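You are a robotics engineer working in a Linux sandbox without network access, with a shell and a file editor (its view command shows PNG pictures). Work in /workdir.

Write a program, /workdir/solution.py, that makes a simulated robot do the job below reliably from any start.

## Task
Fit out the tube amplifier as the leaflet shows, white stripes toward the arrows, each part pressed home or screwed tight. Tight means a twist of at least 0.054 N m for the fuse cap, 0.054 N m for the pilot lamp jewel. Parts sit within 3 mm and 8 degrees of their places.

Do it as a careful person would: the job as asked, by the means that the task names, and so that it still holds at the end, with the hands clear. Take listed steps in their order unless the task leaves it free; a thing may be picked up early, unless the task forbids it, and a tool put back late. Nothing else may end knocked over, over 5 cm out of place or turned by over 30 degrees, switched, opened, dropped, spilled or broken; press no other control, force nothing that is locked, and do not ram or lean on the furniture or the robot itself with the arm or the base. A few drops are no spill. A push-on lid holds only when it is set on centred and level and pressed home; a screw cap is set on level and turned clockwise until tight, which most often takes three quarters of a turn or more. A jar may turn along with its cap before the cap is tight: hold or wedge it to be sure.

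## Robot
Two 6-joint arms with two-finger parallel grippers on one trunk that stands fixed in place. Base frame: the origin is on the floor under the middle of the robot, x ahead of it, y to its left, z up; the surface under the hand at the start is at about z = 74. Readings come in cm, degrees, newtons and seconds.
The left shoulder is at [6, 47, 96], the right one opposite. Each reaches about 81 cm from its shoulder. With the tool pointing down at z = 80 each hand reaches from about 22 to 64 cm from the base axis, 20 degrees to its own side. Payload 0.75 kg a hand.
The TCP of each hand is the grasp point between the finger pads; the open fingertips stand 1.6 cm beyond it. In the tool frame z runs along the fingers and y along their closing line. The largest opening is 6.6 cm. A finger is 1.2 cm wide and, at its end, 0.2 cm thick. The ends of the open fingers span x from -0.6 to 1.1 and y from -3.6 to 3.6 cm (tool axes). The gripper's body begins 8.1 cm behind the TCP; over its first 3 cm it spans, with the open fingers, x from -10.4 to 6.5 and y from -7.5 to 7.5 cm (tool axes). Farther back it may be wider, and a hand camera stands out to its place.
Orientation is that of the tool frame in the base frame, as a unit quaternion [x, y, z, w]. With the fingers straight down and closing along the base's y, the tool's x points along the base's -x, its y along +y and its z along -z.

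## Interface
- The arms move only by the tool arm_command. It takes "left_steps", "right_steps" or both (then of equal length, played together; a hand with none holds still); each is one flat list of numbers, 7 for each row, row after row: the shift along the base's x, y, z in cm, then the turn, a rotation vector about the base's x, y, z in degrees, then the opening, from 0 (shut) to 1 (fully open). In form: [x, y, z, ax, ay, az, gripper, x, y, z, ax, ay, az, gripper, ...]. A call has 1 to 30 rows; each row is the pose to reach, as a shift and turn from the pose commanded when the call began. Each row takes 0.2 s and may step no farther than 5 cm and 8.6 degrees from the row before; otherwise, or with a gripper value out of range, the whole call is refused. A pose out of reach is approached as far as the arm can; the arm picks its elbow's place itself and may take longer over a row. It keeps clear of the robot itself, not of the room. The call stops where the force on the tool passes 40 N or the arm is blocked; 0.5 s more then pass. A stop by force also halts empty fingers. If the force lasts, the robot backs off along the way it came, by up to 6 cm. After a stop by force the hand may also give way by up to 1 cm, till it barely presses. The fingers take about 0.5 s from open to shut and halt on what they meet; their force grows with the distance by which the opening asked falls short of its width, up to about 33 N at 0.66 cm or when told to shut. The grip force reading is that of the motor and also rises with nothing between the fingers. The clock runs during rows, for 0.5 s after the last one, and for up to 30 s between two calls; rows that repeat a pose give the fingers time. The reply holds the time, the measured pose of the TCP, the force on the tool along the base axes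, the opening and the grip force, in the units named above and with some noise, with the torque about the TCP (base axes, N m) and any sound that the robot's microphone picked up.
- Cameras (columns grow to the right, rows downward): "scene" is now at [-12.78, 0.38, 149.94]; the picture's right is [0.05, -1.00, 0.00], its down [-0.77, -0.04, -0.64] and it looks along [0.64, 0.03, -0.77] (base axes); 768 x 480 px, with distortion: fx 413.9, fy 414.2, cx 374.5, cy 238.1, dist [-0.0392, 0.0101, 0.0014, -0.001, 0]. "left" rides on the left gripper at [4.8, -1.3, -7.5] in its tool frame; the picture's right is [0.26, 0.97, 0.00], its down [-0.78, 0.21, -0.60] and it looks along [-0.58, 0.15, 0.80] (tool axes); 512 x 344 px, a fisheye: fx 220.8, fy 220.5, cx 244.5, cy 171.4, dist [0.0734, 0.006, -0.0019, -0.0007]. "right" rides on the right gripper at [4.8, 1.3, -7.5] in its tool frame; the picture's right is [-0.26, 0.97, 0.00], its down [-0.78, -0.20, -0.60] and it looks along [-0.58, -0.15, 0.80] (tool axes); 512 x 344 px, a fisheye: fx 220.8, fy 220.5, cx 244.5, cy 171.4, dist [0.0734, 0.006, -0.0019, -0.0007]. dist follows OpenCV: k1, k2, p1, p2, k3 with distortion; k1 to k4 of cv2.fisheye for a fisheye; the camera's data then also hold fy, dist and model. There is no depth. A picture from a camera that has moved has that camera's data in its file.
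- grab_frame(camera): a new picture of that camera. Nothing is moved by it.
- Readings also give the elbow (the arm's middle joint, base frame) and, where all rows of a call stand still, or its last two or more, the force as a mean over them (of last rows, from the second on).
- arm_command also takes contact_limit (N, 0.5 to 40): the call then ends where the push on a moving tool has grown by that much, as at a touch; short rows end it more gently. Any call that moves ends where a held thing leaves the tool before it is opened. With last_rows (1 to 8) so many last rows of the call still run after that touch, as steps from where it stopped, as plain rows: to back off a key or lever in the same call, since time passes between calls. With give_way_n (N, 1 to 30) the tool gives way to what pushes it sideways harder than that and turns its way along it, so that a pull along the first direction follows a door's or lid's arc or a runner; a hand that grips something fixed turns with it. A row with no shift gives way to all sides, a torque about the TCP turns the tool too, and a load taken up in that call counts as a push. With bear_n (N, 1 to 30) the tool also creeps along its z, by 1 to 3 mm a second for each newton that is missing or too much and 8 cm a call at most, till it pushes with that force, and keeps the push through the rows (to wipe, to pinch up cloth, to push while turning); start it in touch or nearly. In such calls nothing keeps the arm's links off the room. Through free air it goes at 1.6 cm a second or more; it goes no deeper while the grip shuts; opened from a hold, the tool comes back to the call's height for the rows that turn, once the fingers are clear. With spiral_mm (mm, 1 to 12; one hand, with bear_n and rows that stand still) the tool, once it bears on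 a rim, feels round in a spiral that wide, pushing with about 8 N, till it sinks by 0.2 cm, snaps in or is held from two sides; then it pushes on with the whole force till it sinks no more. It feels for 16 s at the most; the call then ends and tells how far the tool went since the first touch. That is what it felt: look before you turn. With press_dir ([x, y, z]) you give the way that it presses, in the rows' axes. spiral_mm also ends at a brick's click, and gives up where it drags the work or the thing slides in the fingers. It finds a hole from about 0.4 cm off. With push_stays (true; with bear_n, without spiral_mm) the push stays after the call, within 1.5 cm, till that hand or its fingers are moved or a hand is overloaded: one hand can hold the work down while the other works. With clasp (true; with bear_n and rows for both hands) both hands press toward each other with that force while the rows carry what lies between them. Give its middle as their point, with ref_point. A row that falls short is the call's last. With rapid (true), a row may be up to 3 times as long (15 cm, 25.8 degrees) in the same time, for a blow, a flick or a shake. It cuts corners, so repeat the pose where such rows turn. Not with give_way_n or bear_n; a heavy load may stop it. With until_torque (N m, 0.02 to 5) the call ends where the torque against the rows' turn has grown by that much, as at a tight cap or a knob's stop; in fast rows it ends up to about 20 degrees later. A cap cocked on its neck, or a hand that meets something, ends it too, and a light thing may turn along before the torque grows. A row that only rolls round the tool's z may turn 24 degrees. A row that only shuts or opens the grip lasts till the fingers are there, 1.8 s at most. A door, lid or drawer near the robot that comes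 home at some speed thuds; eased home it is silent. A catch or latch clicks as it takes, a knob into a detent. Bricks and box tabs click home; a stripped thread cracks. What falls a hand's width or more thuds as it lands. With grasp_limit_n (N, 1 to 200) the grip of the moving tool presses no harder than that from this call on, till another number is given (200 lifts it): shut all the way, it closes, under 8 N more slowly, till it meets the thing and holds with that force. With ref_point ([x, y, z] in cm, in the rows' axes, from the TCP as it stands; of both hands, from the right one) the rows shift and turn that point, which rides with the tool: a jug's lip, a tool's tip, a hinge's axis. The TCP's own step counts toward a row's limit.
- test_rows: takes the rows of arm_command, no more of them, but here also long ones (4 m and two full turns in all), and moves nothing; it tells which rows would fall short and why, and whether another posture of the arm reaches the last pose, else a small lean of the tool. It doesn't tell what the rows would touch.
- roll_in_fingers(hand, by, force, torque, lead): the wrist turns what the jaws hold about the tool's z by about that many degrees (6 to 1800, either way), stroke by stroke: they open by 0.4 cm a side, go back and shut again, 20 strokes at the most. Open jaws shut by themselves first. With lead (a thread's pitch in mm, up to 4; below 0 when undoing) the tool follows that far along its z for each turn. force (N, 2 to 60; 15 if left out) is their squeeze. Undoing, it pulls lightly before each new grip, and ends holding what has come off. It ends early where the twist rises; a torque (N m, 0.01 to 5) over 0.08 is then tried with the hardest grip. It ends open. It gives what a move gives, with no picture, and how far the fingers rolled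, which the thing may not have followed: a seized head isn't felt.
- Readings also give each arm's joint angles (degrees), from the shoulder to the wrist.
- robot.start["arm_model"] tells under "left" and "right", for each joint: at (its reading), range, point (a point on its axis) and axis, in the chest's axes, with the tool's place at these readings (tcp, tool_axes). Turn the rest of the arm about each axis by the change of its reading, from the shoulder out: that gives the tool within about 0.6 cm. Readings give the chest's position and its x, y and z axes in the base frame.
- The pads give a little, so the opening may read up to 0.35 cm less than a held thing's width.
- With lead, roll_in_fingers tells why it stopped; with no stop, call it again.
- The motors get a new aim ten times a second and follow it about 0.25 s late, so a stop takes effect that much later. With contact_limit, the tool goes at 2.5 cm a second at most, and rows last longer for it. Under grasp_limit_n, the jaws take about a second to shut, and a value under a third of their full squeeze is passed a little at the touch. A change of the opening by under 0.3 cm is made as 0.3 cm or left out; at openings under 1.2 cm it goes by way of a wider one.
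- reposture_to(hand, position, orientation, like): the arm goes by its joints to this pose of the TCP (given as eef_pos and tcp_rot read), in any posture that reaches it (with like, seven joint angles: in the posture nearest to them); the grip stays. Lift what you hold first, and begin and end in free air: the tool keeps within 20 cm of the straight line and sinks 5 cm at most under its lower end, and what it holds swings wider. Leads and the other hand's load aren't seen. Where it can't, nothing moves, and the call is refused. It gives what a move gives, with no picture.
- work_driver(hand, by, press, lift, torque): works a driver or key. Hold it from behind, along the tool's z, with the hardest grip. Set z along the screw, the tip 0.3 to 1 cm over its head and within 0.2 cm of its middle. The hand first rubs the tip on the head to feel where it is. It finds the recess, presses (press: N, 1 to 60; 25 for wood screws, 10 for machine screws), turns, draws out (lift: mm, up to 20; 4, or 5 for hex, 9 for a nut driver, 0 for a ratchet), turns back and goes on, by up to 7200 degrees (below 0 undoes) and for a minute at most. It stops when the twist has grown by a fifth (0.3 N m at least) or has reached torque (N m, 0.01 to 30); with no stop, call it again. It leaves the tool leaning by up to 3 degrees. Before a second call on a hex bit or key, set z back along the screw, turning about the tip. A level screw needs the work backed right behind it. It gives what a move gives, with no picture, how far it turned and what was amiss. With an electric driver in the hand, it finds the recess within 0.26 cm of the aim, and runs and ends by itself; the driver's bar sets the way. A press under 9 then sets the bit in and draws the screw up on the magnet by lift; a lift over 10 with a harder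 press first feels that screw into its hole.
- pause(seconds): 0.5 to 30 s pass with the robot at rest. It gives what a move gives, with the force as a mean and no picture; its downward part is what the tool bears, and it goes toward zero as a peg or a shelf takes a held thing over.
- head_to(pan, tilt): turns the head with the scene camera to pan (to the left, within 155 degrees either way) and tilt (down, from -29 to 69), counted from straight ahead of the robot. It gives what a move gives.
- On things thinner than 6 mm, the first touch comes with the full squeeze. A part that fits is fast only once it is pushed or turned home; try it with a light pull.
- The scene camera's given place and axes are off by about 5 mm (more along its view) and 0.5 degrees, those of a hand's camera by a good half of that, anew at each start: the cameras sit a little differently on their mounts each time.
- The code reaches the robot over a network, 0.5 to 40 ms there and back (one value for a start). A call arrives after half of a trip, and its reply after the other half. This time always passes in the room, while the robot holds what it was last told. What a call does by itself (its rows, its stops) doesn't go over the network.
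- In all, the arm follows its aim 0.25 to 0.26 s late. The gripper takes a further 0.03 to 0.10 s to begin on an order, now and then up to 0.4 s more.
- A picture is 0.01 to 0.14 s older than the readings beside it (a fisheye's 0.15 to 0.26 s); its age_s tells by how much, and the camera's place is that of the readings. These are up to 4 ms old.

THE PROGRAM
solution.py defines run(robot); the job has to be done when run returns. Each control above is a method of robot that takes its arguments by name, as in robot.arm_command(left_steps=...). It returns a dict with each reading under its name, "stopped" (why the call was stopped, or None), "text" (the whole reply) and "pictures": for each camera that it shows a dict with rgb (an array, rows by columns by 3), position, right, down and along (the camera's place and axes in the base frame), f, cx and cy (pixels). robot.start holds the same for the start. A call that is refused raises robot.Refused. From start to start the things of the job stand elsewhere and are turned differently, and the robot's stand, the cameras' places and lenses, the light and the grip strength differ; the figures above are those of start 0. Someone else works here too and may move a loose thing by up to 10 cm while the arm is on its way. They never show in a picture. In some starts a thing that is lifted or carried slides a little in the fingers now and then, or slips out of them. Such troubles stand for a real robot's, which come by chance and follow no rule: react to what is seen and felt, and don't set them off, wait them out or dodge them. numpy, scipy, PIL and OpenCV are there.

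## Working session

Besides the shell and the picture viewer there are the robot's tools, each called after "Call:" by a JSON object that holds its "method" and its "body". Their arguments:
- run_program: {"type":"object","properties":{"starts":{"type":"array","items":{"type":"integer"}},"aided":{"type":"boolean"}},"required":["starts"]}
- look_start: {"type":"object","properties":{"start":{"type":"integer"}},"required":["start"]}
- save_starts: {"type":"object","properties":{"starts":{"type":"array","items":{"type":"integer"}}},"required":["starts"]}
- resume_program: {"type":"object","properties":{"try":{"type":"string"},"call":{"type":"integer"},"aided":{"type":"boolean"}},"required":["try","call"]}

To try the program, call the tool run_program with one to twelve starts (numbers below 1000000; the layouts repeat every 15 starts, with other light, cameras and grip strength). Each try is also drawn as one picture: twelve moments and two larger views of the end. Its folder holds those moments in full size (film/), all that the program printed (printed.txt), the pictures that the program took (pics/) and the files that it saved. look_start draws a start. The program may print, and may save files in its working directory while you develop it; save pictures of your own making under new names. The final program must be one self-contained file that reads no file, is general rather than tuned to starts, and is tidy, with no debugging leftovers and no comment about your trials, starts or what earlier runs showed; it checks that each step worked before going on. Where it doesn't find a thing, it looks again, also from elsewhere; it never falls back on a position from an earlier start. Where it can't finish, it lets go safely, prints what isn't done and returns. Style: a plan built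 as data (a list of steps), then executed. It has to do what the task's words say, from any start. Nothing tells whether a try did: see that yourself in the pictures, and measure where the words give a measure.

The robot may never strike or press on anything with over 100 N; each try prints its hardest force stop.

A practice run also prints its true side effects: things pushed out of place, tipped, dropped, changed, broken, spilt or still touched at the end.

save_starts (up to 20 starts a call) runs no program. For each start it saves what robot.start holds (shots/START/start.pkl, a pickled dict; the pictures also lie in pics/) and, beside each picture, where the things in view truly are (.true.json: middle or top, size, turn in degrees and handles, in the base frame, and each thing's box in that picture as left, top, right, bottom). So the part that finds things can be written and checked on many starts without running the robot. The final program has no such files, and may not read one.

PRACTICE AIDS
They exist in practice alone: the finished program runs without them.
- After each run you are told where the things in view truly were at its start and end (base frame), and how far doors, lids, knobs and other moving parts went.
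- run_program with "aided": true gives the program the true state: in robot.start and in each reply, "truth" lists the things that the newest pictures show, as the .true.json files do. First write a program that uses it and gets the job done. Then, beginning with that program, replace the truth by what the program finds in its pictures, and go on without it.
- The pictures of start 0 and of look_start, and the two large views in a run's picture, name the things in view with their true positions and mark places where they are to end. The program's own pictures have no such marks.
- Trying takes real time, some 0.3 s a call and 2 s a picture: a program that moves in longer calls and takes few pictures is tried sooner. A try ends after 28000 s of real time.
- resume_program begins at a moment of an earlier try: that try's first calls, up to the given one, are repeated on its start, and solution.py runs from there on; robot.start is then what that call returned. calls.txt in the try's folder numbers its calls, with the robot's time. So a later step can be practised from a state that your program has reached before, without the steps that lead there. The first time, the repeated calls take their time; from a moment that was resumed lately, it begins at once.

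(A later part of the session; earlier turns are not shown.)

Call:
{"method": "run_program", "body": {"starts": [66,67,68,71,72,73,74,77], "aided": true}}

```text
start 66: the program ran to its end; ended at 1859 s after 1065 calls; force stops 0; side effects: none; picture: runs/032_start66/film.png
truly, at the start (base frame, cm): amplifier chassis middle [49.9, -1.2, 80.1], turned -86.0 degrees; power tube middle [59.1, 40.5, 80.2], turned -47.0 degrees; power tube middle [61.5, 34.6, 80.2], turned -102.0 degrees; power tube middle [64.0, 28.7, 80.2], turned -67.0 degrees; power tube middle [53.5, 38.2, 80.2], turned -12.0 degrees; rectifier tube middle [63.8, -31.8, 81.0], turned -116.0 degrees; plug-in capacitor middle [63.9, -25.0, 79.2], turned -61.0 degrees; plug-in capacitor middle [63.7, -38.0, 79.2], turned -141.0 degrees; preamp tube middle [56.0, 32.3, 78.3], turned -87.0 degrees; tube shield middle [36.1, 21.7, 77.1], turned -81.0 degrees; control knob middle [42.3, -24.6, 75.0], turned -105.0 degrees; preamp tube middle [58.4, 26.4, 78.3], turned -27.0 degrees; tube shield middle [40.0, 27.7, 77.1], turned -119.0 degrees; control knob middle [50.3, -34.9, 75.0], turned -113.0 degrees; preamp tube middle [53.3, 24.3, 78.3], turned -57.0 degrees; tube shield middle [29.7, 22.7, 77.1], turned -55.0 degrees
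truly, at the end (base frame, cm): amplifier chassis middle [49.9, -1.2, 80.1], turned -86.0 degrees; power tube middle [50.1, 7.5, 85.3], turned -86.0 degrees; power tube middle [50.9, -4.0, 85.3], turned -86.0 degrees; power tube middle [50.5, 1.8, 85.3], turned -87.0 degrees; power tube middle [49.7, 13.3, 85.3], turned -86.0 degrees; rectifier tube middle [51.3, -9.8, 86.0], turned -86.0 degrees; plug-in capacitor middle [46.3, -13.7, 84.3], turned -87.0 degrees; plug-in capacitor middle [51.7, -15.6, 84.3], turned -87.0 degrees; tube shield middle [45.3, -1.5, 82.8], turned 131.0 degrees; control knob middle [41.9, -16.3, 80.9], turned 91.0 degrees; tube shield middle [44.9, 4.3, 82.8], turned 31.0 degrees; control knob middle [41.1, -4.3, 80.9], turned 51.0 degrees; tube shield middle [44.5, 10.1, 82.8], turned -176.0 degrees; control knob middle [41.5, -10.3, 80.9], turned 16.0 degrees; fuse cap middle [45.7, -7.3, 82.1], turned 76.0 degrees; pilot lamp jewel middle [39.7, 13.2, 81.0], turned -169.0 degrees
E d [ 0.02 -0.2  -0.02] yaw 137 tilt 0
[984]  view None fits 0.63 0.63 moved [-0.01  0.03 -0.01]  marks [25] at [ 2.41 -8.73  3.04] yaw -112.2 tilt [-0.1 -0. ] TRUE d [-0.03 -0.26 -0.04] yaw 137 tilt 1
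[993]  lower h 0.12 off [0.01 0.03] rot [-0.9  0.3  0.1] F [-0.7, -0.5, 9.5]
   [996] heard: snap
[997]  pressed [ 2.53 -8.84  0.16] yaw -112.9 tilt [-0.8  0.6] ['snap']
[1000]  END fit 0.78 [ 0.02  0.01 -0.03] tilt 0.3 marks 22 TRUE d [-0.02 -0.19  0.  ] yaw 137 tilt 0
[1000] ===== knob (8.5, -8.8)
[1000] choose right [ 34.96 -24.79  74.  ] cost 0.1 h 1.4 lean 18 head -102 turn 114  
[1002]  locate 1 True 0.83 [ 35.07 -24.85] 
[1005]  locate 1 True 0.80 [ 35.1  -24.85] 
[1005]  locate 2 True 0.78 [ 35.09 -24.85] 
[1007]  lower h 0.03 off [0.02 0.02] rot [0.1 0.  0. ] F [-3.4, -1.1, 4.7]
[1008]  took opening 2.26 of 2.26 pad off [0.05 0.01 0.02]
[1012]  view None fits 0.71 0.73 moved [-0.04  0.04 -0.01]  marks [23] at [ 8.36 -8.95  3.83] yaw -160.2 tilt [0.7 1. ] 
[1014]  view None fits 0.66 0.66 moved [-0.01  0.04 -0.02]  marks [21] at [ 8.42 -8.84  2.95] yaw -160.4 tilt [ 0. -0.] 
[1023]  lower h 0.13 off [0.06 0.04] rot [-0.5  0.2 -0.2] F [-1.2, -0.7, 9.4]
   [1026] heard: snap
[1027]  pressed [ 8.51 -8.78  0.15] yaw -160.9 tilt [-0.3  0.3] ['snap']
[1030]  END fit 0.82 [ 0.01  0.   -0.03] tilt 0.8 marks 19 
[1030] ===== knob (14.5, -8.8)
[1030] choose right [ 42.88 -24.2   74.  ] cost 0.1 h 1.4 lean 18 head -180 turn 198  
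[1033]  locate 1 True 0.62 [ 43.   -24.23] TRUE d [-0.1  -0.34  0.  ] yaw -19 tilt 0
[1035]  locate 1 True 0.61 [ 42.98 -24.24] TRUE d [-0.11 -0.32  0.  ] yaw -19 tilt 0
[1035]  locate 2 True 0.60 [ 42.98 -24.24] TRUE d [-0.1  -0.33  0.  ] yaw -19 tilt 0
[1037]  lower h 0.02 off [-0.17 -0.1 ] rot [-0.4  0.1  0.2] F [-5.0, -2.2, 4.1]
[1039]  took opening 2.18 of 2.26 pad off [ 0.02 -0.05 -0.06]
[1043]  view None fits 0.69 0.69 moved [-0.01  0.01 -0.04]  marks [18] at [14.55 -8.75  3.92] yaw -76.6 tilt [ 0.1 -0.1] TRUE d [-0.05 -0.28 -0.02] yaw 177 tilt 0
[1045]  view None fits 0.65 0.66 moved [-0.02  0.02 -0.03]  marks [16] at [14.4  -8.84  3.04] yaw -76.6 tilt [0.  0.5] TRUE d [-0.01 -0.29 -0.04] yaw 177 tilt 0
[1056]  lower h 0.10 off [0.   0.02] rot [-0.9  1.1 -0.2] F [-1.5, -0.9, 7.8]
   [1060] heard: snap
[1061]  pressed [14.51 -8.76  0.17] yaw -76.3 tilt [-0.9  1.2] ['snap']
[1064]  END fit 0.80 [ 0.02  0.01 -0.05] tilt 0.9 marks 14 TRUE d [ 0.01 -0.23  0.  ] yaw 177 tilt 0
All parts are fitted.
real time 2105, cpu 58, calls 1065

start 67: the program ran to its end; ended at 1890 s after 1050 calls; force stops 0; side effects: none; picture: runs/032_start67/film.png
truly, at the start (base frame, cm): amplifier chassis middle [49.9, -0.5, 80.1], turned -90.0 degrees; power tube middle [64.6, 40.2, 80.2], turned -57.0 degrees; power tube middle [66.0, 33.9, 80.2], turned -112.0 degrees; power tube middle [67.4, 27.7, 80.2], turned -77.0 degrees; power tube middle [58.7, 38.8, 80.2], turned -22.0 degrees; rectifier tube middle [62.0, -35.3, 81.0], turned -110.0 degrees; plug-in capacitor middle [61.4, -28.5, 79.2], turned -55.0 degrees; plug-in capacitor middle [62.5, -41.4, 79.2], turned -135.0 degrees; preamp tube middle [60.2, 32.6, 78.3], turned -97.0 degrees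; tube shield middle [38.2, 21.9, 77.1], turned -101.0 degrees; control knob middle [48.1, -22.3, 75.0], turned -109.0 degrees; preamp tube middle [61.6, 26.4, 78.3], turned -37.0 degrees; tube shield middle [39.2, 26.7, 77.1], turned -86.0 degrees; control knob middle [32.8, -19.8, 75.0], turned -81.0 degrees; preamp tube middle [56.1, 25.1, 78.3], turned -67.0 degrees; tube shield middle [46.3, 34.9, 77.1], turned -56.0 degrees
truly, at the end (base frame, cm): amplifier chassis middle [49.9, -0.5, 80.1], turned -90.0 degrees; power tube middle [50.7, 2.4, 85.3], turned -90.0 degrees; power tube middle [50.6, -3.4, 85.3], turned -90.0 degrees; power tube middle [50.7, 14.0, 85.3], turned -90.0 degrees; power tube middle [50.7, 8.2, 85.3], turned -90.0 degrees; rectifier tube middle [50.6, -9.2, 86.0], turned -90.0 degrees; plug-in capacitor middle [45.2, -12.7, 84.3], turned -91.0 degrees; plug-in capacitor middle [50.7, -15.0, 84.3], turned -89.0 degrees; preamp tube middle [43.5, 3.5, 80.6], turned 62.0 degrees; tube shield middle [45.3, 5.3, 82.8], turned 133.0 degrees; control knob middle [40.8, -15.0, 80.9], turned 106.0 degrees; preamp tube middle [45.3, 5.3, 82.7], turned -89.0 degrees; tube shield middle [45.3, 11.1, 82.8], turned 62.0 degrees; control knob middle [40.8, -9.0, 80.9], turned 27.0 degrees; tube shield middle [45.3, -0.5, 82.8], turned 70.0 degrees; control knob middle [40.8, -3.0, 80.9], turned -174.0 degrees
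1] ['snap']
[982]  END fit 0.73 [ 0.01  0.01 -0.03] tilt 0.9 marks 14 TRUE d [-0.  -0.3  0. ] yaw -84 tilt 0
[982] ===== knob (8.5, -8.8)
[982] choose right [ 32.24 -19.93  74.  ] cost 0.1 h 1.4 lean 18 head -180 turn 108  
[984]  locate 1 True 0.66 [ 32.19 -19.92] TRUE d [-0.06 -0.34  0.  ] yaw 9 tilt 0
[986]  locate 1 True 0.66 [ 32.21 -19.9 ] TRUE d [-0.04 -0.36  0.  ] yaw 9 tilt 0
[986]  locate 2 True 0.62 [ 32.2  -19.91] TRUE d [-0.05 -0.35  0.  ] yaw 9 tilt 0
[989]  lower h -0.03 off [ 0.06 -0.01] rot [ 0.1 -0.5 -0.1] F [-1.2, -1.3, 4.7]
[990]  took opening 2.26 of 2.26 pad off [ 0.08  0.02 -0.04]
[994]  view None fits 0.57 0.58 moved [-0.01 -0.01 -0.02]  marks [None] at [ 8.5  -8.82  3.85] yaw -161.2 tilt [-0.1  0. ] TRUE d [ 0.   -0.28 -0.05] yaw 117 tilt 0
[997]  view None fits 0.60 0.60 moved [-0.02 -0.   -0.03]  marks [None] at [ 8.53 -8.87  2.5 ] yaw -161.1 tilt [0.  0.4] TRUE d [ 0.07 -0.23 -0.  ] yaw 118 tilt 0
[1008]  lower h 0.12 off [-0.01  0.02] rot [-0.1  0.5 -0.8] F [-3.7, -2.8, 6.3]
   [1012] heard: snap
[1013]  pressed [ 8.47 -8.83  0.21] yaw -162.5 tilt [0.  0.8] ['snap']
[1016]  END fit 0.77 [ 0.01 -0.02 -0.05] tilt 0.9 marks 12 TRUE d [-0.  -0.3  0. ] yaw 117 tilt 0
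[1016] ===== knob (14.5, -8.8)
[1016] choose right [ 47.52 -22.49  74.  ] cost 0.4 h 1.4 lean 24 head 120 turn -144  
[1019]  locate 1 True 0.82 [ 47.5  -22.51] TRUE d [ 0.06 -0.39  0.  ] yaw -19 tilt 0
[1021]  locate 1 True 0.81 [ 47.51 -22.57] TRUE d [ 0.01 -0.4   0.  ] yaw -19 tilt 0
[1021]  locate 2 True 0.73 [ 47.51 -22.54] TRUE d [ 0.03 -0.39  0.  ] yaw -19 tilt 0
[1024]  lower h -0.00 off [-0.08 -0.15] rot [0.1 0.4 0.2] F [-11.9, -5.1, 4.1]
[1026]  took opening 2.29 of 2.26 pad off [ 0.14  0.04 -0.04]
[1030]  view None fits 0.67 0.65 moved [0.01 0.01 0.02]  marks [15] at [14.41 -8.75  3.92] yaw -53.7 tilt [ 0.3 -0. ] TRUE d [-0.01 -0.35 -0.02] yaw -164 tilt 0
[1032]  view None fits 0.75 0.75 moved [-0.    0.02  0.03]  marks [12] at [14.41 -8.9   2.95] yaw -53.4 tilt [0.  0.6] TRUE d [-0.01 -0.3  -0.05] yaw -164 tilt 0
[1042]  lower h 0.13 off [-0.07  0.03] rot [-1.4  0.3 -0.3] F [-7.2, -9.8, 8.5]
   [1045] heard: snap
[1046]  pressed [14.43 -8.86  0.25] yaw -53.5 tilt [-1.1  0.3] ['snap']
[1049]  END fit 0.82 [ 0.01 -0.01 -0.03] tilt 0.2 marks 9 TRUE d [-0.  -0.3  0. ] yaw -164 tilt 0
Not done: the preamp tube at -11.6, -4.4 cm from the middle of the chassis.
Not done: the jewel at -15.0, -9.0 cm from the middle of the chassis.
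real time 2137, cpu 70, calls 1050

start 68: the program ran to its end; ended at 1750 s after 972 calls; force stops 0; side effects: none; picture: runs/032_start68/film.png
truly, at the start (base frame, cm): amplifier chassis middle [48.9, 0.3, 80.1], turned -88.0 degrees; glass fuse middle [55.4, -31.2, 76.0], turned -63.0 degrees; power tube middle [70.0, 39.1, 80.2], turned -77.0 degrees; power tube middle [69.1, 32.8, 80.2], turned -132.0 degrees; power tube middle [68.3, 26.4, 80.2], turned -97.0 degrees; power tube middle [64.0, 39.9, 80.2], turned -42.0 degrees; rectifier tube middle [62.0, -31.7, 81.0], turned -88.0 degrees; plug-in capacitor middle [58.9, -25.6, 79.2], turned -33.0 degrees; plug-in capacitor middle [64.7, -37.2, 79.2], turned -113.0 degrees; preamp tube middle [63.2, 33.6, 78.3], turned -117.0 degrees; tube shield middle [43.3, 22.1, 77.1], turned -66.0 degrees; control knob middle [38.0, -23.3, 75.0], turned -96.0 degrees; preamp tube middle [62.4, 27.2, 78.3], turned -57.0 degrees; tube shield middle [40.4, 27.5, 77.1], turned -88.0 degrees; control knob middle [43.6, -22.8, 75.0], turned -122.0 degrees; preamp tube middle [56.8, 27.9, 78.3], turned -87.0 degrees
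truly, at the end (base frame, cm): amplifier chassis middle [48.9, 0.3, 80.1], turned -88.0 degrees; power tube middle [49.8, -2.6, 85.3], turned -89.0 degrees; power tube middle [49.2, 14.8, 85.3], turned -86.0 degrees; power tube middle [49.4, 9.0, 85.3], turned -89.0 degrees; power tube middle [49.6, 3.2, 85.3], turned -93.0 degrees; rectifier tube middle [50.0, -8.4, 86.0], turned -88.0 degrees; plug-in capacitor middle [44.7, -12.1, 84.3], turned -93.0 degrees; plug-in capacitor middle [50.1, -14.2, 84.3], turned -89.0 degrees; tube shield middle [43.9, 11.7, 82.8], turned 33.0 degrees; control knob middle [40.0, -2.5, 80.9], turned 119.0 degrees; preamp tube middle [43.9, 11.7, 82.7], turned -89.0 degrees; tube shield middle [44.3, 0.1, 82.8], turned 58.0 degrees; control knob middle [40.4, -14.5, 80.9], turned 130.0 degrees; preamp tube middle [44.1, 5.9, 82.7], turned -87.0 degrees; tube shield middle [44.1, 5.9, 82.8], turned 50.0 degrees; control knob middle [40.2, -8.5, 80.9], turned -5.0 degrees
 TRUE d [-0.03 -0.25 -0.05] yaw -153 tilt 0
[909]  lower h 0.11 off [-0.01  0.04] rot [-0.7  0.  -0. ] F [-4.8, -6.8, 5.3]
   [912] heard: snap
[913]  pressed [ 2.51 -8.84  0.18] yaw -56.8 tilt [-0.4  0.1] ['snap']
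[916]  END fit 0.72 [ 0.01  0.   -0.02] tilt 0.5 marks 23 TRUE d [-0.01 -0.19  0.  ] yaw -153 tilt 0
[916] ===== knob (8.5, -8.8)
[916] choose right [ 38.21 -34.94  74.  ] cost 0.1 h 1.4 lean 18 head -120 turn 48  
[919]  locate 1 True 0.77 [ 38.26 -34.8 ] TRUE d [-0.01 -0.32  0.  ] yaw 35 tilt 0
[921]  locate 1 True 0.77 [ 38.29 -34.82] TRUE d [-0.03 -0.35  0.  ] yaw 35 tilt 0
[921]  locate 2 True 0.74 [ 38.28 -34.81] TRUE d [-0.02 -0.34  0.  ] yaw 35 tilt 0
[923]  lower h -0.05 off [ 0.04 -0.05] rot [ 0.2  0.1 -0.2] F [-8.5, -3.4, 4.3]
[924]  took opening 2.14 of 2.26 pad off [ 0.1  -0.06 -0.06]
[927]  view None fits 0.54 0.55 moved [-0.04  0.02 -0.03]  marks [None] at [ 8.43 -8.77  3.67] yaw 135.2 tilt [0.6 0.9] 
[929]  view None fits 0.55 0.55 moved [-0.03  0.02 -0.01]  marks [None] at [ 8.31 -8.75  2.83] yaw 135.1 tilt [ 0.  -0.5] 
[936]  lower h 1.03 off [-0.    0.09] rot [ 0.6 -0.8  0.4] F [10.8, 15.5, 2.5]
   [938] heard: snap
[939]  pressed [ 8.45 -8.8   0.19] yaw 135.6 tilt [ 0.5 -0.5] ['snap']
[942]  END fit 0.67 [ 0.04  0.03 -0.02] tilt 0.3 marks None 
[942] ===== knob (14.5, -8.8)
[942] choose right [ 43.38 -22.36  74.  ] cost 0.1 h 1.4 lean 12 head 150 turn -108  
[945]  locate 1 True 0.68 [ 43.45 -22.3 ] TRUE d [ 0.02 -0.38  0.  ] yaw -34 tilt 0
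[947]  locate 1 True 0.55 [ 43.42 -22.28] TRUE d [ 0.04 -0.36  0.  ] yaw -34 tilt 0
[947]  locate 2 True 0.60 [ 43.43 -22.29] TRUE d [ 0.03 -0.37  0.  ] yaw -34 tilt 0
[949]  lower h 0.01 off [ 0.04 -0.02] rot [-0.2  0.  -0.2] F [1.4, 0.2, 3.4]
[950]  took opening 2.28 of 2.26 pad off [ 0.01 -0.04 -0.01]
[954]  view None fits 0.64 0.64 moved [0.03 0.01 0.  ]  marks [None] at [14.47 -8.55  3.59] yaw -20.7 tilt [-0.2  0.3] TRUE d [ 0.04 -0.26  0.01] yaw -142 tilt 0
[956]  view None fits 0.63 0.64 moved [0.02 0.   0.02]  marks [None] at [14.53 -8.71  2.76] yaw -20.7 tilt [0.1 0.1] TRUE d [-0.04 -0.3  -0.06] yaw -142 tilt 0
[964]  lower h 0.11 off [0.01 0.01] rot [-0.8  0.6 -0.4] F [-4.4, -4.7, 7.8]
   [967] heard: snap
[968]  pressed [14.52 -8.8   0.2 ] yaw -21.0 tilt [-0.7  0.8] ['snap']
[971]  END fit 0.75 [ 0.03  0.01 -0.03] tilt 0.3 marks None TRUE d [-0.01 -0.21  0.  ] yaw -142 tilt 0
Not done: the jewel at -15.0, -9.0 cm from the middle of the chassis.
real time 2021, cpu 54, calls 972

start 71: the program ran to its end; ended at 1768 s after 1063 calls; force stops 12, the hardest at 40 N; side effects: none; picture: runs/032_start71/film.png
truly, at the start (base frame, cm): amplifier chassis middle [55.0, -2.0, 80.1], turned -91.0 degrees; power tube middle [62.1, 37.1, 80.2], turned -76.0 degrees; power tube middle [61.4, 30.7, 80.2], turned -131.0 degrees; power tube middle [60.8, 24.4, 80.2], turned -96.0 degrees; power tube middle [56.1, 37.7, 80.2], turned -41.0 degrees; rectifier tube middle [59.1, -36.2, 81.0], turned -107.0 degrees; plug-in capacitor middle [58.2, -29.4, 79.2], turned -52.0 degrees; plug-in capacitor middle [59.9, -42.3, 79.2], turned -132.0 degrees; preamp tube middle [55.5, 31.3, 78.3], turned -116.0 degrees; tube shield middle [33.4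, 16.8, 77.1], turned -115.0 degrees; control knob middle [34.0, -24.1, 75.0], turned -55.0 degrees; preamp tube middle [54.8, 25.0, 78.3], turned -56.0 degrees; tube shield middle [34.1, 29.9, 77.1], turned -77.0 degrees; control knob middle [27.3, -20.1, 75.0], turned -103.0 degrees; preamp tube middle [49.2, 25.5, 78.3], turned -86.0 degrees; tube shield middle [32.0, 22.4, 77.1], turned -75.0 degrees
truly, at the end (base frame, cm): amplifier chassis middle [55.0, -2.0, 80.1], turned -91.0 degrees; power tube middle [62.1, 37.1, 80.2], turned -76.0 degrees; power tube middle [55.8, -5.0, 85.3], turned -92.0 degrees; power tube middle [33.6, 58.1, 75.6], turned -39.0 degrees; power tube middle [56.1, 37.7, 80.2], turned -41.0 degrees; rectifier tube middle [55.6, -10.8, 86.0], turned -91.0 degrees; plug-in capacitor middle [50.3, -14.1, 84.3], turned -88.0 degrees; plug-in capacitor middle [55.5, -16.6, 84.3], turned -92.0 degrees; tube shield middle [50.4, -1.9, 82.8], turned 29.0 degrees; control knob middle [46.0, -4.4, 80.9], turned 155.0 degrees; tube shield middle [50.7, 9.6, 82.8], turned 51.0 degrees; control knob middle [45.7, -16.3, 80.9], turned 120.0 degrees; tube shield middle [50.6, 3.9, 82.8], turned 85.0 degrees; control knob middle [45.8, -10.4, 80.9], turned 91.0 degrees; fuse cap middle [50.3, -7.7, 82.1], turned 95.0 degrees; pilot lamp jewel middle [46.2, 13.1, 81.0], turned -178.0 degrees
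['snap']
[993]  END fit 0.76 [ 0.01 -0.   -0.02] tilt 0.2 marks 22 TRUE d [ 0.06 -0.16  0.  ] yaw -114 tilt 0
[993] ===== knob (8.5, -8.8)
[993] choose right [ 40.11 -28.87  74.  ] cost 0.1 h 1.4 lean 18 head 168 turn -162  
[996]  locate 1 True 0.62 [ 40.05 -28.87] 
[998]  locate 1 True 0.63 [ 40.06 -28.87] 
[998]  locate 2 True 0.62 [ 40.05 -28.87] 
[1003]  lower h -0.01 off [0.74 0.3 ] rot [ 0.6 -1.7 -0.1] F [-2.0, -1.5, 5.8]
[1005]  took opening 2.27 of 2.26 pad off [ 0.02  0.04 -0.17]
[1009]  view None fits 0.72 0.73 moved [-0.04  0.02  0.02]  marks [23] at [ 8.52 -8.64  3.21] yaw -70.3 tilt [0.4 0.8] 
[1011]  view None fits 0.74 0.74 moved [-0.03  0.02  0.01]  marks [22] at [ 8.47 -8.63  2.89] yaw -70.1 tilt [0.7 0.6] 
[1023]  lower h 0.12 off [ 0.02 -0.02] rot [ 1.9 -2.1  0.8] F [-3.9, -4.2, 9.3]
   [1024] heard: snap | stops so far: 25, the hardest at 40 N
[1025]  pressed [ 8.47 -8.78  0.13] yaw -68.6 tilt [ 2.3 -1.2] ['snap']
[1028]  END fit 0.74 [ 0.    0.   -0.02] tilt 0.9 marks 19 
[1028] ===== knob (14.5, -8.8)
[1028] choose right [ 27.58 -20.24  74.  ] cost 0.1 h 1.4 lean 18 head -168 turn 222  
[1031]  locate 1 True 0.75 [ 27.58 -20.27] TRUE d [-0.2  -0.24  0.  ] yaw -12 tilt 0
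[1033]  locate 1 True 0.64 [ 27.55 -20.29] TRUE d [-0.22 -0.21  0.  ] yaw -12 tilt 0
[1033]  locate 2 True 0.65 [ 27.56 -20.28] TRUE d [-0.21 -0.22  0.  ] yaw -12 tilt 0
[1037]  lower h -0.09 off [0.42 0.27] rot [ 1.2 -1.6 -0.1] F [-6.2, -5.6, 5.5]
[1041]  took opening 2.16 of 2.26 pad off [-0.08 -0.11  0.01]
[1044]  view None fits 0.63 0.63 moved [-0.04 -0.01  0.03]  marks [None] at [14.71 -8.91  3.23] yaw -46.2 tilt [-0.7  0.9] TRUE d [-0.05 -0.13 -0.03] yaw -149 tilt 1
[1048]  view None fits 0.63 0.63 moved [-0.05 -0.02  0.06]  marks [None] at [14.62 -9.09  1.64] yaw -46.3 tilt [-0.7  1.1] TRUE d [-0.05 -0.16 -0.04] yaw -149 tilt 1
[1056]  lower h 0.16 off [-0.04 -0.04] rot [-0.1 -0.3  0. ] F [-4.1, -4.9, 8.8]
   [1058] heard: snap | stops so far: 25, the hardest at 40 N
[1059]  pressed [14.55 -8.83  0.23] yaw -46.2 tilt [-0.1 -0. ] ['snap']
[1062]  END fit 0.70 [ 0.   -0.01  0.  ] tilt 0.5 marks None TRUE d [-0.04 -0.25  0.  ] yaw -149 tilt 0
Not done: the power tube at 2.9, 1.0 cm from the middle of the chassis.
Not done: the power tube at -2.9, 1.0 cm from the middle of the chassis.
Not done: the power tube at -8.7, 1.0 cm from the middle of the chassis.
Not done: the power tube at -14.5, 1.0 cm from the middle of the chassis.
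real time 2111, cpu 56, calls 1063

start 72: the program ran to its end; ended at 1587 s after 872 calls; force stops 0; side effects: none; picture: runs/032_start72/film.png
truly, at the start (base frame, cm): amplifier chassis middle [46.8, -1.3, 80.1], turned -96.0 degrees; power tube middle [58.4, 40.6, 80.2], turned -69.0 degrees; power tube middle [58.5, 34.2, 80.2], turned -124.0 degrees; power tube middle [58.7, 27.8, 80.2], turned -89.0 degrees; power tube middle [52.4, 40.5, 80.2], turned -34.0 degrees; rectifier tube middle [65.6, -33.4, 81.0], turned -123.0 degrees; plug-in capacitor middle [66.6, -26.6, 79.2], turned -68.0 degrees; plug-in capacitor middle [64.7, -39.5, 79.2], turned -148.0 degrees; preamp tube middle [52.5, 34.1, 78.3], turned -109.0 degrees; tube shield middle [37.1, 23.4, 77.1], turned -67.0 degrees; control knob middle [52.1, -26.2, 75.0], turned -105.0 degrees; preamp tube middle [52.7, 27.7, 78.3], turned -49.0 degrees; tube shield middle [28.6, 21.1, 77.1], turned -91.0 degrees; control knob middle [38.8, -24.2, 75.0], turned -74.0 degrees; preamp tube middle [47.1, 27.5, 78.3], turned -79.0 degrees; tube shield middle [53.1, 21.2, 77.1], turned -73.0 degrees
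truly, at the end (base frame, cm): amplifier chassis middle [46.8, -1.3, 80.1], turned -96.0 degrees; power tube middle [48.6, 7.3, 85.3], turned -96.0 degrees; power tube middle [47.3, -4.3, 85.3], turned -96.0 degrees; power tube middle [47.9, 1.5, 85.3], turned -97.0 degrees; power tube middle [49.2, 13.0, 85.3], turned -96.0 degrees; rectifier tube middle [46.7, -10.0, 86.0], turned -94.0 degrees; plug-in capacitor middle [40.9, -12.9, 84.3], turned -97.0 degrees; plug-in capacitor middle [46.2, -15.8, 84.3], turned -96.0 degrees; tube shield middle [42.3, -0.8, 82.8], turned 86.0 degrees; control knob middle [37.0, -8.8, 80.9], turned 38.0 degrees; tube shield middle [42.9, 5.0, 82.8], turned 71.0 degrees; control knob middle [36.3, -14.7, 80.9], turned 149.0 degrees; preamp tube middle [43.5, 10.7, 82.7], turned -96.0 degrees; tube shield middle [43.5, 10.7, 82.8], turned -55.0 degrees; control knob middle [37.6, -2.8, 80.9], turned 146.0 degrees; fuse cap middle [41.6, -6.6, 82.1], turned 122.0 degrees
 [801] heard: snap
[802]  pressed [ 2.5  -8.83  0.21] yaw 0.1 tilt [-0.7 -0. ] ['snap']
[805]  END fit 0.72 [ 0.02  0.01 -0.02] tilt 0.9 marks 15 TRUE d [-0.05 -0.19  0.  ] yaw -118 tilt 0
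[805] ===== knob (8.5, -8.8)
[805] choose right [ 51.99 -26.01  74.  ] cost 0.1 h 1.4 lean 18 head 138 turn -216  
[807]  locate 1 True 0.85 [ 51.89 -25.85] TRUE d [ 0.05 -0.23  0.  ] yaw -9 tilt 0
[810]  locate 1 True 0.73 [ 51.9  -25.85] TRUE d [ 0.05 -0.24  0.  ] yaw -9 tilt 0
[810]  locate 2 True 0.79 [ 51.9  -25.85] TRUE d [ 0.05 -0.24  0.  ] yaw -9 tilt 0
[812]  lower h -0.16 off [-0.11  0.04] rot [0.3 0.2 0.1] F [-6.9, -2.4, 2.8]
[813]  took opening 2.20 of 2.26 pad off [-0.1   0.01 -0.16]
[817]  view None fits 0.60 0.62 moved [-0.03  0.02 -0.05]  marks [None] at [ 8.49 -8.84  3.8 ] yaw -120.1 tilt [0.6 0.4] TRUE d [-0.11 -0.14 -0.  ] yaw 135 tilt 1
[819]  view None fits 0.65 0.68 moved [-0.03  0.04 -0.04]  marks [None] at [ 8.38 -8.77  2.95] yaw -120.3 tilt [0.5 0.2] TRUE d [-0.09 -0.22  0.05] yaw 135 tilt 1
[828]  lower h 0.08 off [-0.01  0.02] rot [-1.1  0.6 -0.4] F [-3.6, -4.9, 7.1]
   [832] heard: snap
[833]  pressed [ 8.52 -8.8   0.16] yaw -120.4 tilt [-1.1  0.6] ['snap']
[836]  END fit 0.77 [-0.   -0.01 -0.03] tilt 0.4 marks 13 TRUE d [-0.02 -0.16  0.  ] yaw 134 tilt 0
[836] ===== knob (14.5, -8.8)
[836] choose right [ 38.62 -24.02  74.  ] cost 0.1 h 1.4 lean 12 head -174 turn 222  
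[839]  locate 1 True 0.66 [ 38.55 -23.96] TRUE d [-0.02 -0.21  0.  ] yaw 22 tilt 0
[842]  locate 1 True 0.70 [ 38.53 -23.94] TRUE d [-0.01 -0.18  0.  ] yaw 22 tilt 0
[842]  locate 2 True 0.67 [ 38.54 -23.95] TRUE d [-0.02 -0.19  0.  ] yaw 22 tilt 0
[844]  lower h -0.02 off [-0.1  -0.01] rot [-0.2  0.2  0.1] F [0.6, -0.7, 4.3]
[845]  took opening 2.23 of 2.26 pad off [-0.08 -0.   -0.04]
[849]  view None fits 0.67 0.69 moved [-0.01 -0.05  0.02]  marks [None] at [14.56 -8.65  3.85] yaw -42.4 tilt [-1.   0.5] TRUE d [-0.06 -0.18 -0.05] yaw -116 tilt 0
[851]  view None fits 0.68 0.69 moved [-0.02 -0.05  0.03]  marks [None] at [14.54 -8.76  2.96] yaw -42.0 tilt [ 0.1 -0.2] TRUE d [-0.01 -0.27 -0.06] yaw -116 tilt 1
[863]  lower h 0.12 off [0.01 0.04] rot [-0.8  0.2  0. ] F [-0.2, -0.2, 9.5]
   [867] heard: snap
[868]  pressed [14.5  -8.81  0.21] yaw -42.3 tilt [-0.8  0.1] ['snap']
[871]  END fit 0.72 [ 0.    0.01 -0.01] tilt 0.5 marks None TRUE d [-0.08 -0.24  0.  ] yaw -115 tilt 0
Not done: the jewel at -15.0, -9.0 cm from the middle of the chassis.
real time 1872, cpu 57, calls 872

start 73: the program ran to its end; ended at 1536 s after 877 calls; force stops 0; side effects: none; picture: runs/032_start73/film.png
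truly, at the start (base frame, cm): amplifier chassis middle [52.2, -1.7, 80.1], turned -87.0 degrees; power tube middle [61.5, 42.1, 80.2], turned -63.0 degrees; power tube middle [62.3, 35.8, 80.2], turned -118.0 degrees; power tube middle [63.1, 29.4, 80.2], turned -83.0 degrees; power tube middle [55.5, 41.4, 80.2], turned -28.0 degrees; rectifier tube middle [65.7, -33.7, 81.0], turned -129.0 degrees; plug-in capacitor middle [67.4, -27.1, 79.2], turned -74.0 degrees; plug-in capacitor middle [64.2, -39.7, 79.2], turned -154.0 degrees; preamp tube middle [56.3, 35.0, 78.3], turned -103.0 degrees; tube shield middle [36.1, 21.0, 77.1], turned -101.0 degrees; control knob middle [34.4, -13.9, 75.0], turned -113.0 degrees; preamp tube middle [57.1, 28.7, 78.3], turned -43.0 degrees; tube shield middle [39.1, 27.5, 77.1], turned -106.0 degrees; control knob middle [50.3, -36.2, 75.0], turned -54.0 degrees; preamp tube middle [51.6, 28.0, 78.3], turned -73.0 degrees; tube shield middle [30.9, 24.5, 77.1], turned -124.0 degrees
truly, at the end (base frame, cm): amplifier chassis middle [52.2, -1.7, 80.1], turned -87.0 degrees; power tube middle [52.6, 7.0, 85.3], turned -85.0 degrees; power tube middle [53.2, -4.6, 85.3], turned -88.0 degrees; power tube middle [52.9, 1.2, 85.3], turned -88.0 degrees; power tube middle [52.3, 12.8, 85.3], turned -88.0 degrees; rectifier tube middle [53.5, -10.4, 86.0], turned -86.0 degrees; plug-in capacitor middle [48.0, -14.2, 84.3], turned -88.0 degrees; plug-in capacitor middle [53.8, -16.2, 84.3], turned -88.0 degrees; tube shield middle [47.3, 3.8, 82.8], turned 135.0 degrees; control knob middle [43.7, -10.7, 80.9], turned -8.0 degrees; tube shield middle [47.6, -2.0, 82.8], turned 104.0 degrees; control knob middle [43.4, -4.7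, 80.9], turned 113.0 degrees; tube shield middle [47.0, 9.6, 82.8], turned 116.0 degrees; control knob middle [44.0, -16.7, 80.9], turned 14.0 degrees; fuse cap middle [48.0, -7.8, 82.1], turned 180.0 degrees; pilot lamp jewel middle [42.2, 12.8, 81.0], turned 167.0 degrees
t [0.2 0.4] TRUE d [ 0.04 -0.18 -0.06] yaw -159 tilt 1
[794]  view None fits 0.62 0.62 moved [ 0.    0.02 -0.01]  marks [25] at [ 2.48 -8.81  2.66] yaw -105.0 tilt [-0.1  0.1] TRUE d [ 0.05 -0.14  0.04] yaw -159 tilt 0
[804]  lower h 0.10 off [-0.03 -0.02] rot [-0.8  0.2 -0.2] F [-5.6, -7.3, 5.5]
   [808] heard: snap
[809]  pressed [ 2.53 -8.85  0.16] yaw -105.0 tilt [-0.8  0.1] ['snap']
[812]  END fit 0.79 [-0.    0.   -0.01] tilt 0.2 marks 22 TRUE d [ 0.04 -0.14  0.  ] yaw -160 tilt 0
[812] ===== knob (8.5, -8.8)
[812] choose right [ 34.43 -13.93  74.  ] cost 0.0 h 1.4 lean 18 head -96 turn 108  
[814]  locate 1 True 0.78 [ 34.41 -13.91] TRUE d [ 0.05 -0.16  0.  ] yaw -26 tilt 0
[816]  locate 1 True 0.76 [ 34.4 -13.9] TRUE d [ 0.06 -0.16  0.  ] yaw -26 tilt 0
[816]  locate 2 True 0.77 [ 34.4 -13.9] TRUE d [ 0.05 -0.16  0.  ] yaw -26 tilt 0
[819]  lower h -0.00 off [-0.04  0.01] rot [-0.1  0.1  0. ] F [-7.8, -11.4, 5.1]
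[820]  took opening 2.17 of 2.26 pad off [-0.05  0.05 -0.01]
[823]  view None fits 0.66 0.66 moved [-0.01  0.03  0.  ]  marks [24] at [ 8.55 -8.74  4.03] yaw -165.1 tilt [-0.   0.7] TRUE d [ 0.1  -0.13 -0.03] yaw 79 tilt 0
[826]  view None fits 0.57 0.58 moved [-0.01  0.02  0.  ]  marks [22] at [ 8.47 -8.82  2.68] yaw -164.8 tilt [-0. -0.] TRUE d [ 0.08 -0.14 -0.08] yaw 80 tilt 1
[835]  lower h 0.13 off [0.01 0.06] rot [-0.6  0.3 -0.2] F [-8.7, -10.2, 6.7]
   [839] heard: snap
[840]  pressed [ 8.5  -8.82  0.2 ] yaw -164.9 tilt [-0.6  0.5] ['snap']
[843]  END fit 0.81 [ 0.01  0.   -0.03] tilt 0.5 marks 20 TRUE d [ 0.04 -0.16  0.  ] yaw 79 tilt 0
[843] ===== knob (14.5, -8.8)
[843] choose right [ 43.1  -34.28  74.  ] cost 0.1 h 1.4 lean 18 head -126 turn 138  
[846]  locate 1 True 0.82 [ 43.19 -34.22] 
[849]  locate 1 True 0.84 [ 43.19 -34.2 ] 
[849]  locate 2 True 0.81 [ 43.19 -34.21] 
[851]  lower h 0.02 off [-0.13 -0.11] rot [-0.1  0.6 -0.1] F [-4.2, -0.5, 4.7]
[853]  took opening 2.27 of 2.26 pad off [ 0.02 -0.05 -0.06]
[856]  view None fits 0.67 0.65 moved [ 0.01  0.03 -0.02]  marks [18] at [14.37 -8.74  3.96] yaw -134.7 tilt [-0.   0.2] 
[858]  view None fits 0.67 0.68 moved [-0.    0.04 -0.  ]  marks [16] at [14.42 -8.71  3.04] yaw -135.1 tilt [0.7 0.2] 
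[868]  lower h 0.12 off [0.02 0.01] rot [-0.6  0.5 -0.3] F [-4.4, -4.7, 8.8]
   [872] heard: snap
[873]  pressed [14.49 -8.81  0.2 ] yaw -135.5 tilt [-0.6  0.5] ['snap']
[876]  END fit 0.77 [ 0.    0.   -0.01] tilt 0.6 marks 12 
All parts are fitted.
real time 1855, cpu 52, calls 877

start 74: the program ran to its end; ended at 2465 s after 1248 calls; force stops 0; side effects: none; picture: runs/032_start74/film.png
truly, at the start (base frame, cm): amplifier chassis middle [55.9, -2.4, 80.1], turned -86.0 degrees; power tube middle [69.0, 37.8, 80.2], turned -92.0 degrees; power tube middle [66.5, 31.8, 80.2], turned -147.0 degrees; power tube middle [64.1, 25.9, 80.2], turned -112.0 degrees; power tube middle [63.4, 40.0, 80.2], turned -57.0 degrees; rectifier tube middle [64.9, -36.2, 81.0], turned -109.0 degrees; plug-in capacitor middle [64.2, -29.4, 79.2], turned -54.0 degrees; plug-in capacitor middle [65.6, -42.3, 79.2], turned -134.0 degrees; preamp tube middle [61.0, 34.1, 78.3], turned -132.0 degrees; tube shield middle [32.1, 17.9, 77.1], turned -63.0 degrees; control knob middle [35.0, -13.4, 75.0], turned -63.0 degrees; preamp tube middle [58.6, 28.2, 78.3], turned -72.0 degrees; tube shield middle [35.4, 24.5, 77.1], turned -62.0 degrees; control knob middle [33.0, -26.6, 75.0], turned -55.0 degrees; preamp tube middle [53.4, 30.3, 78.3], turned -102.0 degrees; tube shield middle [41.3, 29.8, 77.1], turned -65.0 degrees
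truly, at the end (base frame, cm): amplifier chassis middle [55.9, -2.4, 80.1], turned -86.0 degrees; power tube middle [69.2, 37.6, 80.2], turned -86.0 degrees; power tube middle [66.7, 31.8, 80.2], turned -153.0 degrees; power tube middle [68.5, 23.0, 76.9], turned -135.0 degrees; power tube middle [57.6, 39.2, 77.8], turned -89.0 degrees; rectifier tube middle [64.8, -36.4, 81.0], turned -110.0 degrees; plug-in capacitor middle [57.7, -16.8, 84.3], turned -88.0 degrees; plug-in capacitor middle [65.5, -42.2, 79.2], turned -137.0 degrees; tube shield middle [51.3, -2.7, 82.8], turned 165.0 degrees; control knob middle [47.6, -11.5, 80.9], turned 62.0 degrees; tube shield middle [50.4, 8.8, 82.8], turned 82.0 degrees; control knob middle [48.0, -17.5, 80.9], turned 130.0 degrees; tube shield middle [50.9, 3.1, 82.8], turned 62.0 degrees; control knob middle [47.1, -5.6, 80.9], turned 173.0 degrees; fuse cap middle [38.1, -18.6, 75.2], turned -87.0 degrees; pilot lamp jewel middle [45.6, 11.9, 81.0], turned 115.0 degrees
RUE d [ 0.15 -0.07  0.  ] yaw 23 tilt 0
[1192]  lower h 0.06 off [0.11 0.1 ] rot [ 0.5  0.  -0.2] F [-2.1, -3.1, 4.7]
[1194]  took opening 2.18 of 2.26 pad off [ 0.02  0.01 -0.13]
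[1198]  view None fits 0.55 0.56 moved [-0.01  0.   -0.02]  marks [25] at [ 8.58 -8.86  4.  ] yaw -148.1 tilt [-0.1  0.8] TRUE d [ 0.01 -0.16 -0.  ] yaw 148 tilt 0
[1200]  view None fits 0.58 0.58 moved [-0.01 -0.   -0.02]  marks [23] at [ 8.55 -8.77  3.  ] yaw -148.2 tilt [-0.1  0. ] TRUE d [ 0.05 -0.15  0.  ] yaw 148 tilt 0
[1209]  lower h 0.12 off [-0.02 -0.  ] rot [-0.7  0.3 -0.1] F [2.1, 1.3, 11.1]
   [1212] heard: snap
[1213]  pressed [ 8.48 -8.85  0.21] yaw -148.0 tilt [-0.9  0.1] ['snap']
[1216]  END fit 0.75 [ 0.01  0.   -0.02] tilt 0.4 marks 20 TRUE d [-0.   -0.11  0.  ] yaw 148 tilt 0
[1216] ===== knob (14.5, -8.8)
[1216] choose right [ 32.5  -26.87  74.  ] cost 0.1 h 1.4 lean 18 head -180 turn 186  
[1218]  locate 1 True 0.64 [ 32.54 -26.79] TRUE d [ 0.2  -0.04  0.  ] yaw 31 tilt 0
[1220]  locate 1 True 0.70 [ 32.52 -26.79] TRUE d [ 0.2  -0.02  0.  ] yaw 31 tilt 0
[1220]  locate 2 True 0.67 [ 32.53 -26.79] TRUE d [ 0.2  -0.03  0.  ] yaw 31 tilt 0
[1223]  lower h 0.04 off [0.   0.05] rot [-0.  -0.2 -0.2] F [-6.9, -2.8, 5.8]
[1224]  took opening 2.24 of 2.26 pad off [0.08 0.05 0.01]
[1228]  view None fits 0.74 0.73 moved [-0.06  0.02 -0.02]  marks [17] at [14.54 -8.93  3.87] yaw -88.0 tilt [0.6 0.6] TRUE d [ 0.06 -0.11 -0.07] yaw -143 tilt 0
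[1230]  view None fits 0.65 0.68 moved [-0.06  0.02  0.02]  marks [16] at [14.57 -8.91  3.03] yaw -88.2 tilt [-0.  -0.3] TRUE d [ 0.04 -0.03 -0.03] yaw -143 tilt 1
[1240]  lower h 0.17 off [0.03 0.02] rot [-0.4 -0.3 -0.3] F [-5.0, -3.7, 9.2]
   [1243] heard: snap
[1244]  pressed [14.47 -8.87  0.25] yaw -88.5 tilt [-0.4 -0.3] ['snap']
[1247]  END fit 0.70 [ 0.02 -0.   -0.05] tilt 1.1 marks 11 TRUE d [ 0.01 -0.13  0.  ] yaw -144 tilt 0
Not done: the power tube at 2.9, 1.0 cm from the middle of the chassis.
Not done: the power tube at -2.9, 1.0 cm from the middle of the chassis.
Not done: the power tube at -8.7, 1.0 cm from the middle of the chassis.
Not done: the power tube at -14.5, 1.0 cm from the middle of the chassis.
Not done: the rectifier at 8.7, 1.0 cm from the middle of the chassis.
Not done: the capacitor at 12.2, -4.4 cm from the middle of the chassis.
Not done: the fuse at 5.8, -4.4 cm from the middle of the chassis.
Not done: the fuse cap at 5.8, -4.4 cm from the middle of the chassis.
real time 2315, cpu 177, calls 1248

start 77: the program ran to its end; ended at 2046 s after 1281 calls; force stops 0; side effects: none; picture: runs/032_start77/film.png
truly, at the start (base frame, cm): amplifier chassis middle [55.7, 9.6, 80.1], turned -84.0 degrees; power tube middle [65.2, 48.9, 80.2], turned -90.0 degrees; power tube middle [63.0, 42.9, 80.2], turned -145.0 degrees; power tube middle [60.8, 36.9, 80.2], turned -110.0 degrees; power tube middle [59.6, 51.0, 80.2], turned -55.0 degrees; rectifier tube middle [67.1, -25.9, 81.0], turned -124.0 degrees; plug-in capacitor middle [68.2, -19.2, 79.2], turned -69.0 degrees; plug-in capacitor middle [66.1, -32.0, 79.2], turned -149.0 degrees; preamp tube middle [57.4, 45.0, 78.3], turned -130.0 degrees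; tube shield middle [31.3, 26.9, 77.1], turned -88.0 degrees; control knob middle [29.6, -8.5, 75.0], turned -93.0 degrees; preamp tube middle [55.2, 38.9, 78.3], turned -70.0 degrees; tube shield middle [37.3, 33.5, 77.1], turned -96.0 degrees; control knob middle [28.8, -15.3, 75.0], turned -65.0 degrees; preamp tube middle [49.9, 40.9, 78.3], turned -100.0 degrees; tube shield middle [32.2, 44.4, 77.1], turned -59.0 degrees
truly, at the end (base frame, cm): amplifier chassis middle [55.7, 9.6, 80.1], turned -84.0 degrees; power tube middle [56.8, 6.8, 85.3], turned -84.0 degrees; power tube middle [55.0, 24.1, 85.3], turned -84.0 degrees; power tube middle [55.6, 18.3, 85.3], turned -84.0 degrees; power tube middle [56.2, 12.6, 85.3], turned -84.0 degrees; rectifier tube middle [57.4, 1.0, 86.0], turned -84.0 degrees; plug-in capacitor middle [52.3, -3.0, 84.3], turned -85.0 degrees; plug-in capacitor middle [58.0, -4.8, 84.3], turned -84.0 degrees; tube shield middle [50.5, 14.9, 82.8], turned 151.0 degrees; control knob middle [47.0, 6.2, 80.9], turned 29.0 degrees; tube shield middle [51.1, 9.1, 82.8], turned 127.0 degrees; control knob middle [48.2, -5.7, 80.9], turned 63.0 degrees; tube shield middle [49.9, 20.7, 82.8], turned 150.0 degrees; control knob middle [47.6, 0.2, 80.9], turned 41.0 degrees; fuse cap middle [51.7, 3.4, 82.1], turned -175.0 degrees; pilot lamp jewel middle [45.0, 23.6, 81.0], turned -175.0 degrees
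0.17 -0.08] yaw 113 tilt 0
[1198]  view None fits 0.78 0.78 moved [ 0.03  0.01 -0.03]  marks [26] at [ 2.65 -8.76  2.94] yaw -149.2 tilt [-0.1  0.4] TRUE d [-0.07 -0.16 -0.04] yaw 113 tilt 0
[1207]  lower h 0.13 off [-0.01 -0.02] rot [-0.4  0.3 -0.1] F [-14.4, -19.8, 4.3]
   [1211] heard: snap
[1212]  pressed [ 2.55 -8.88  0.18] yaw -148.7 tilt [-0.3  0.2] ['snap']
[1215]  END fit 0.88 [-0.    0.01 -0.  ] tilt 0.1 marks 22 TRUE d [-0.03 -0.21  0.  ] yaw 113 tilt 0
[1215] ===== knob (8.5, -8.8)
[1215] choose right [ 34.74 -20.53  74.  ] cost 0.1 h 1.4 lean 24 head -96 turn 120  
[1218]  locate 1 True 0.81 [ 34.68 -20.49] 
[1220]  locate 1 True 0.72 [ 34.69 -20.44] 
[1220]  locate 2 True 0.69 [ 34.68 -20.46] 
[1223]  lower h -0.02 off [-0.04 -0.01] rot [ 0.  -0.1  0. ] F [-3.9, -2.9, 3.7]
[1224]  took opening 2.24 of 2.26 pad off [-0.04 -0.01 -0.03]
[1227]  view None fits 0.73 0.74 moved [ 0.   -0.02 -0.01]  marks [27] at [ 8.56 -8.71  3.89] yaw -155.2 tilt [0.3 0.5] 
[1229]  view None fits 0.77 0.77 moved [ 0.   -0.02 -0.02]  marks [23] at [ 8.58 -8.76  2.9 ] yaw -155.3 tilt [0.3 0.6] 
[1241]  lower h 0.23 off [0.1  0.05] rot [0.2 0.2 0.4] F [-16.6, -22.0, 13.9]
   [1244] heard: snap
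[1245]  pressed [ 8.47 -8.78  0.15] yaw -155.1 tilt [0.8 0.3] ['snap']
[1248]  END fit 0.85 [ 0.01  0.01 -0.02] tilt 0.1 marks 22 
[1248] ===== knob (14.5, -8.8)
[1248] choose right [ 28.62 -15.42  74.  ] cost 0.0 h 1.4 lean 18 head -84 turn 126  
[1250]  locate 1 True 0.80 [ 28.55 -15.35] TRUE d [-0.03 -0.24  0.  ] yaw 19 tilt 0
[1253]  locate 1 True 0.77 [ 28.56 -15.32] TRUE d [-0.   -0.26  0.  ] yaw 19 tilt 0
[1253]  locate 2 True 0.76 [ 28.56 -15.33] TRUE d [-0.01 -0.25  0.  ] yaw 19 tilt 0
[1256]  lower h 0.08 off [0.03 0.09] rot [ 0.5 -0.3  0.1] F [-2.9, -6.7, 4.7]
[1257]  took opening 2.16 of 2.26 pad off [0.05 0.1  0.05]
[1260]  view None fits 0.68 0.82 moved [ 0.   -0.04 -0.26]  marks [None] at [14.76 -8.78  3.52] yaw -149.4 tilt [-2.5  3.1] TRUE d [-0.12 -0.2  -0.12] yaw 147 tilt 4
[1263]  view None fits 0.65 0.80 moved [ 0.01 -0.03 -0.26]  marks [None] at [14.57 -8.85  2.77] yaw -149.3 tilt [0.1 0. ] TRUE d [-0.03 -0.22 -0.07] yaw 147 tilt 1
[1271]  lower h 0.09 off [-0.05 -0.  ] rot [-0.2  0.3  0.1] F [1.4, 0.3, 8.4]
   [1275] heard: snap
[1276]  pressed [14.52 -8.83  0.21] yaw -149.3 tilt [0.1 0.4] ['snap']
[1279]  END fit 0.84 [-0.01 -0.   -0.02] tilt 0.2 marks None TRUE d [-0.07 -0.26  0.  ] yaw 147 tilt 0
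All parts are fitted.
real time 2323, cpu 56, calls 1281
```

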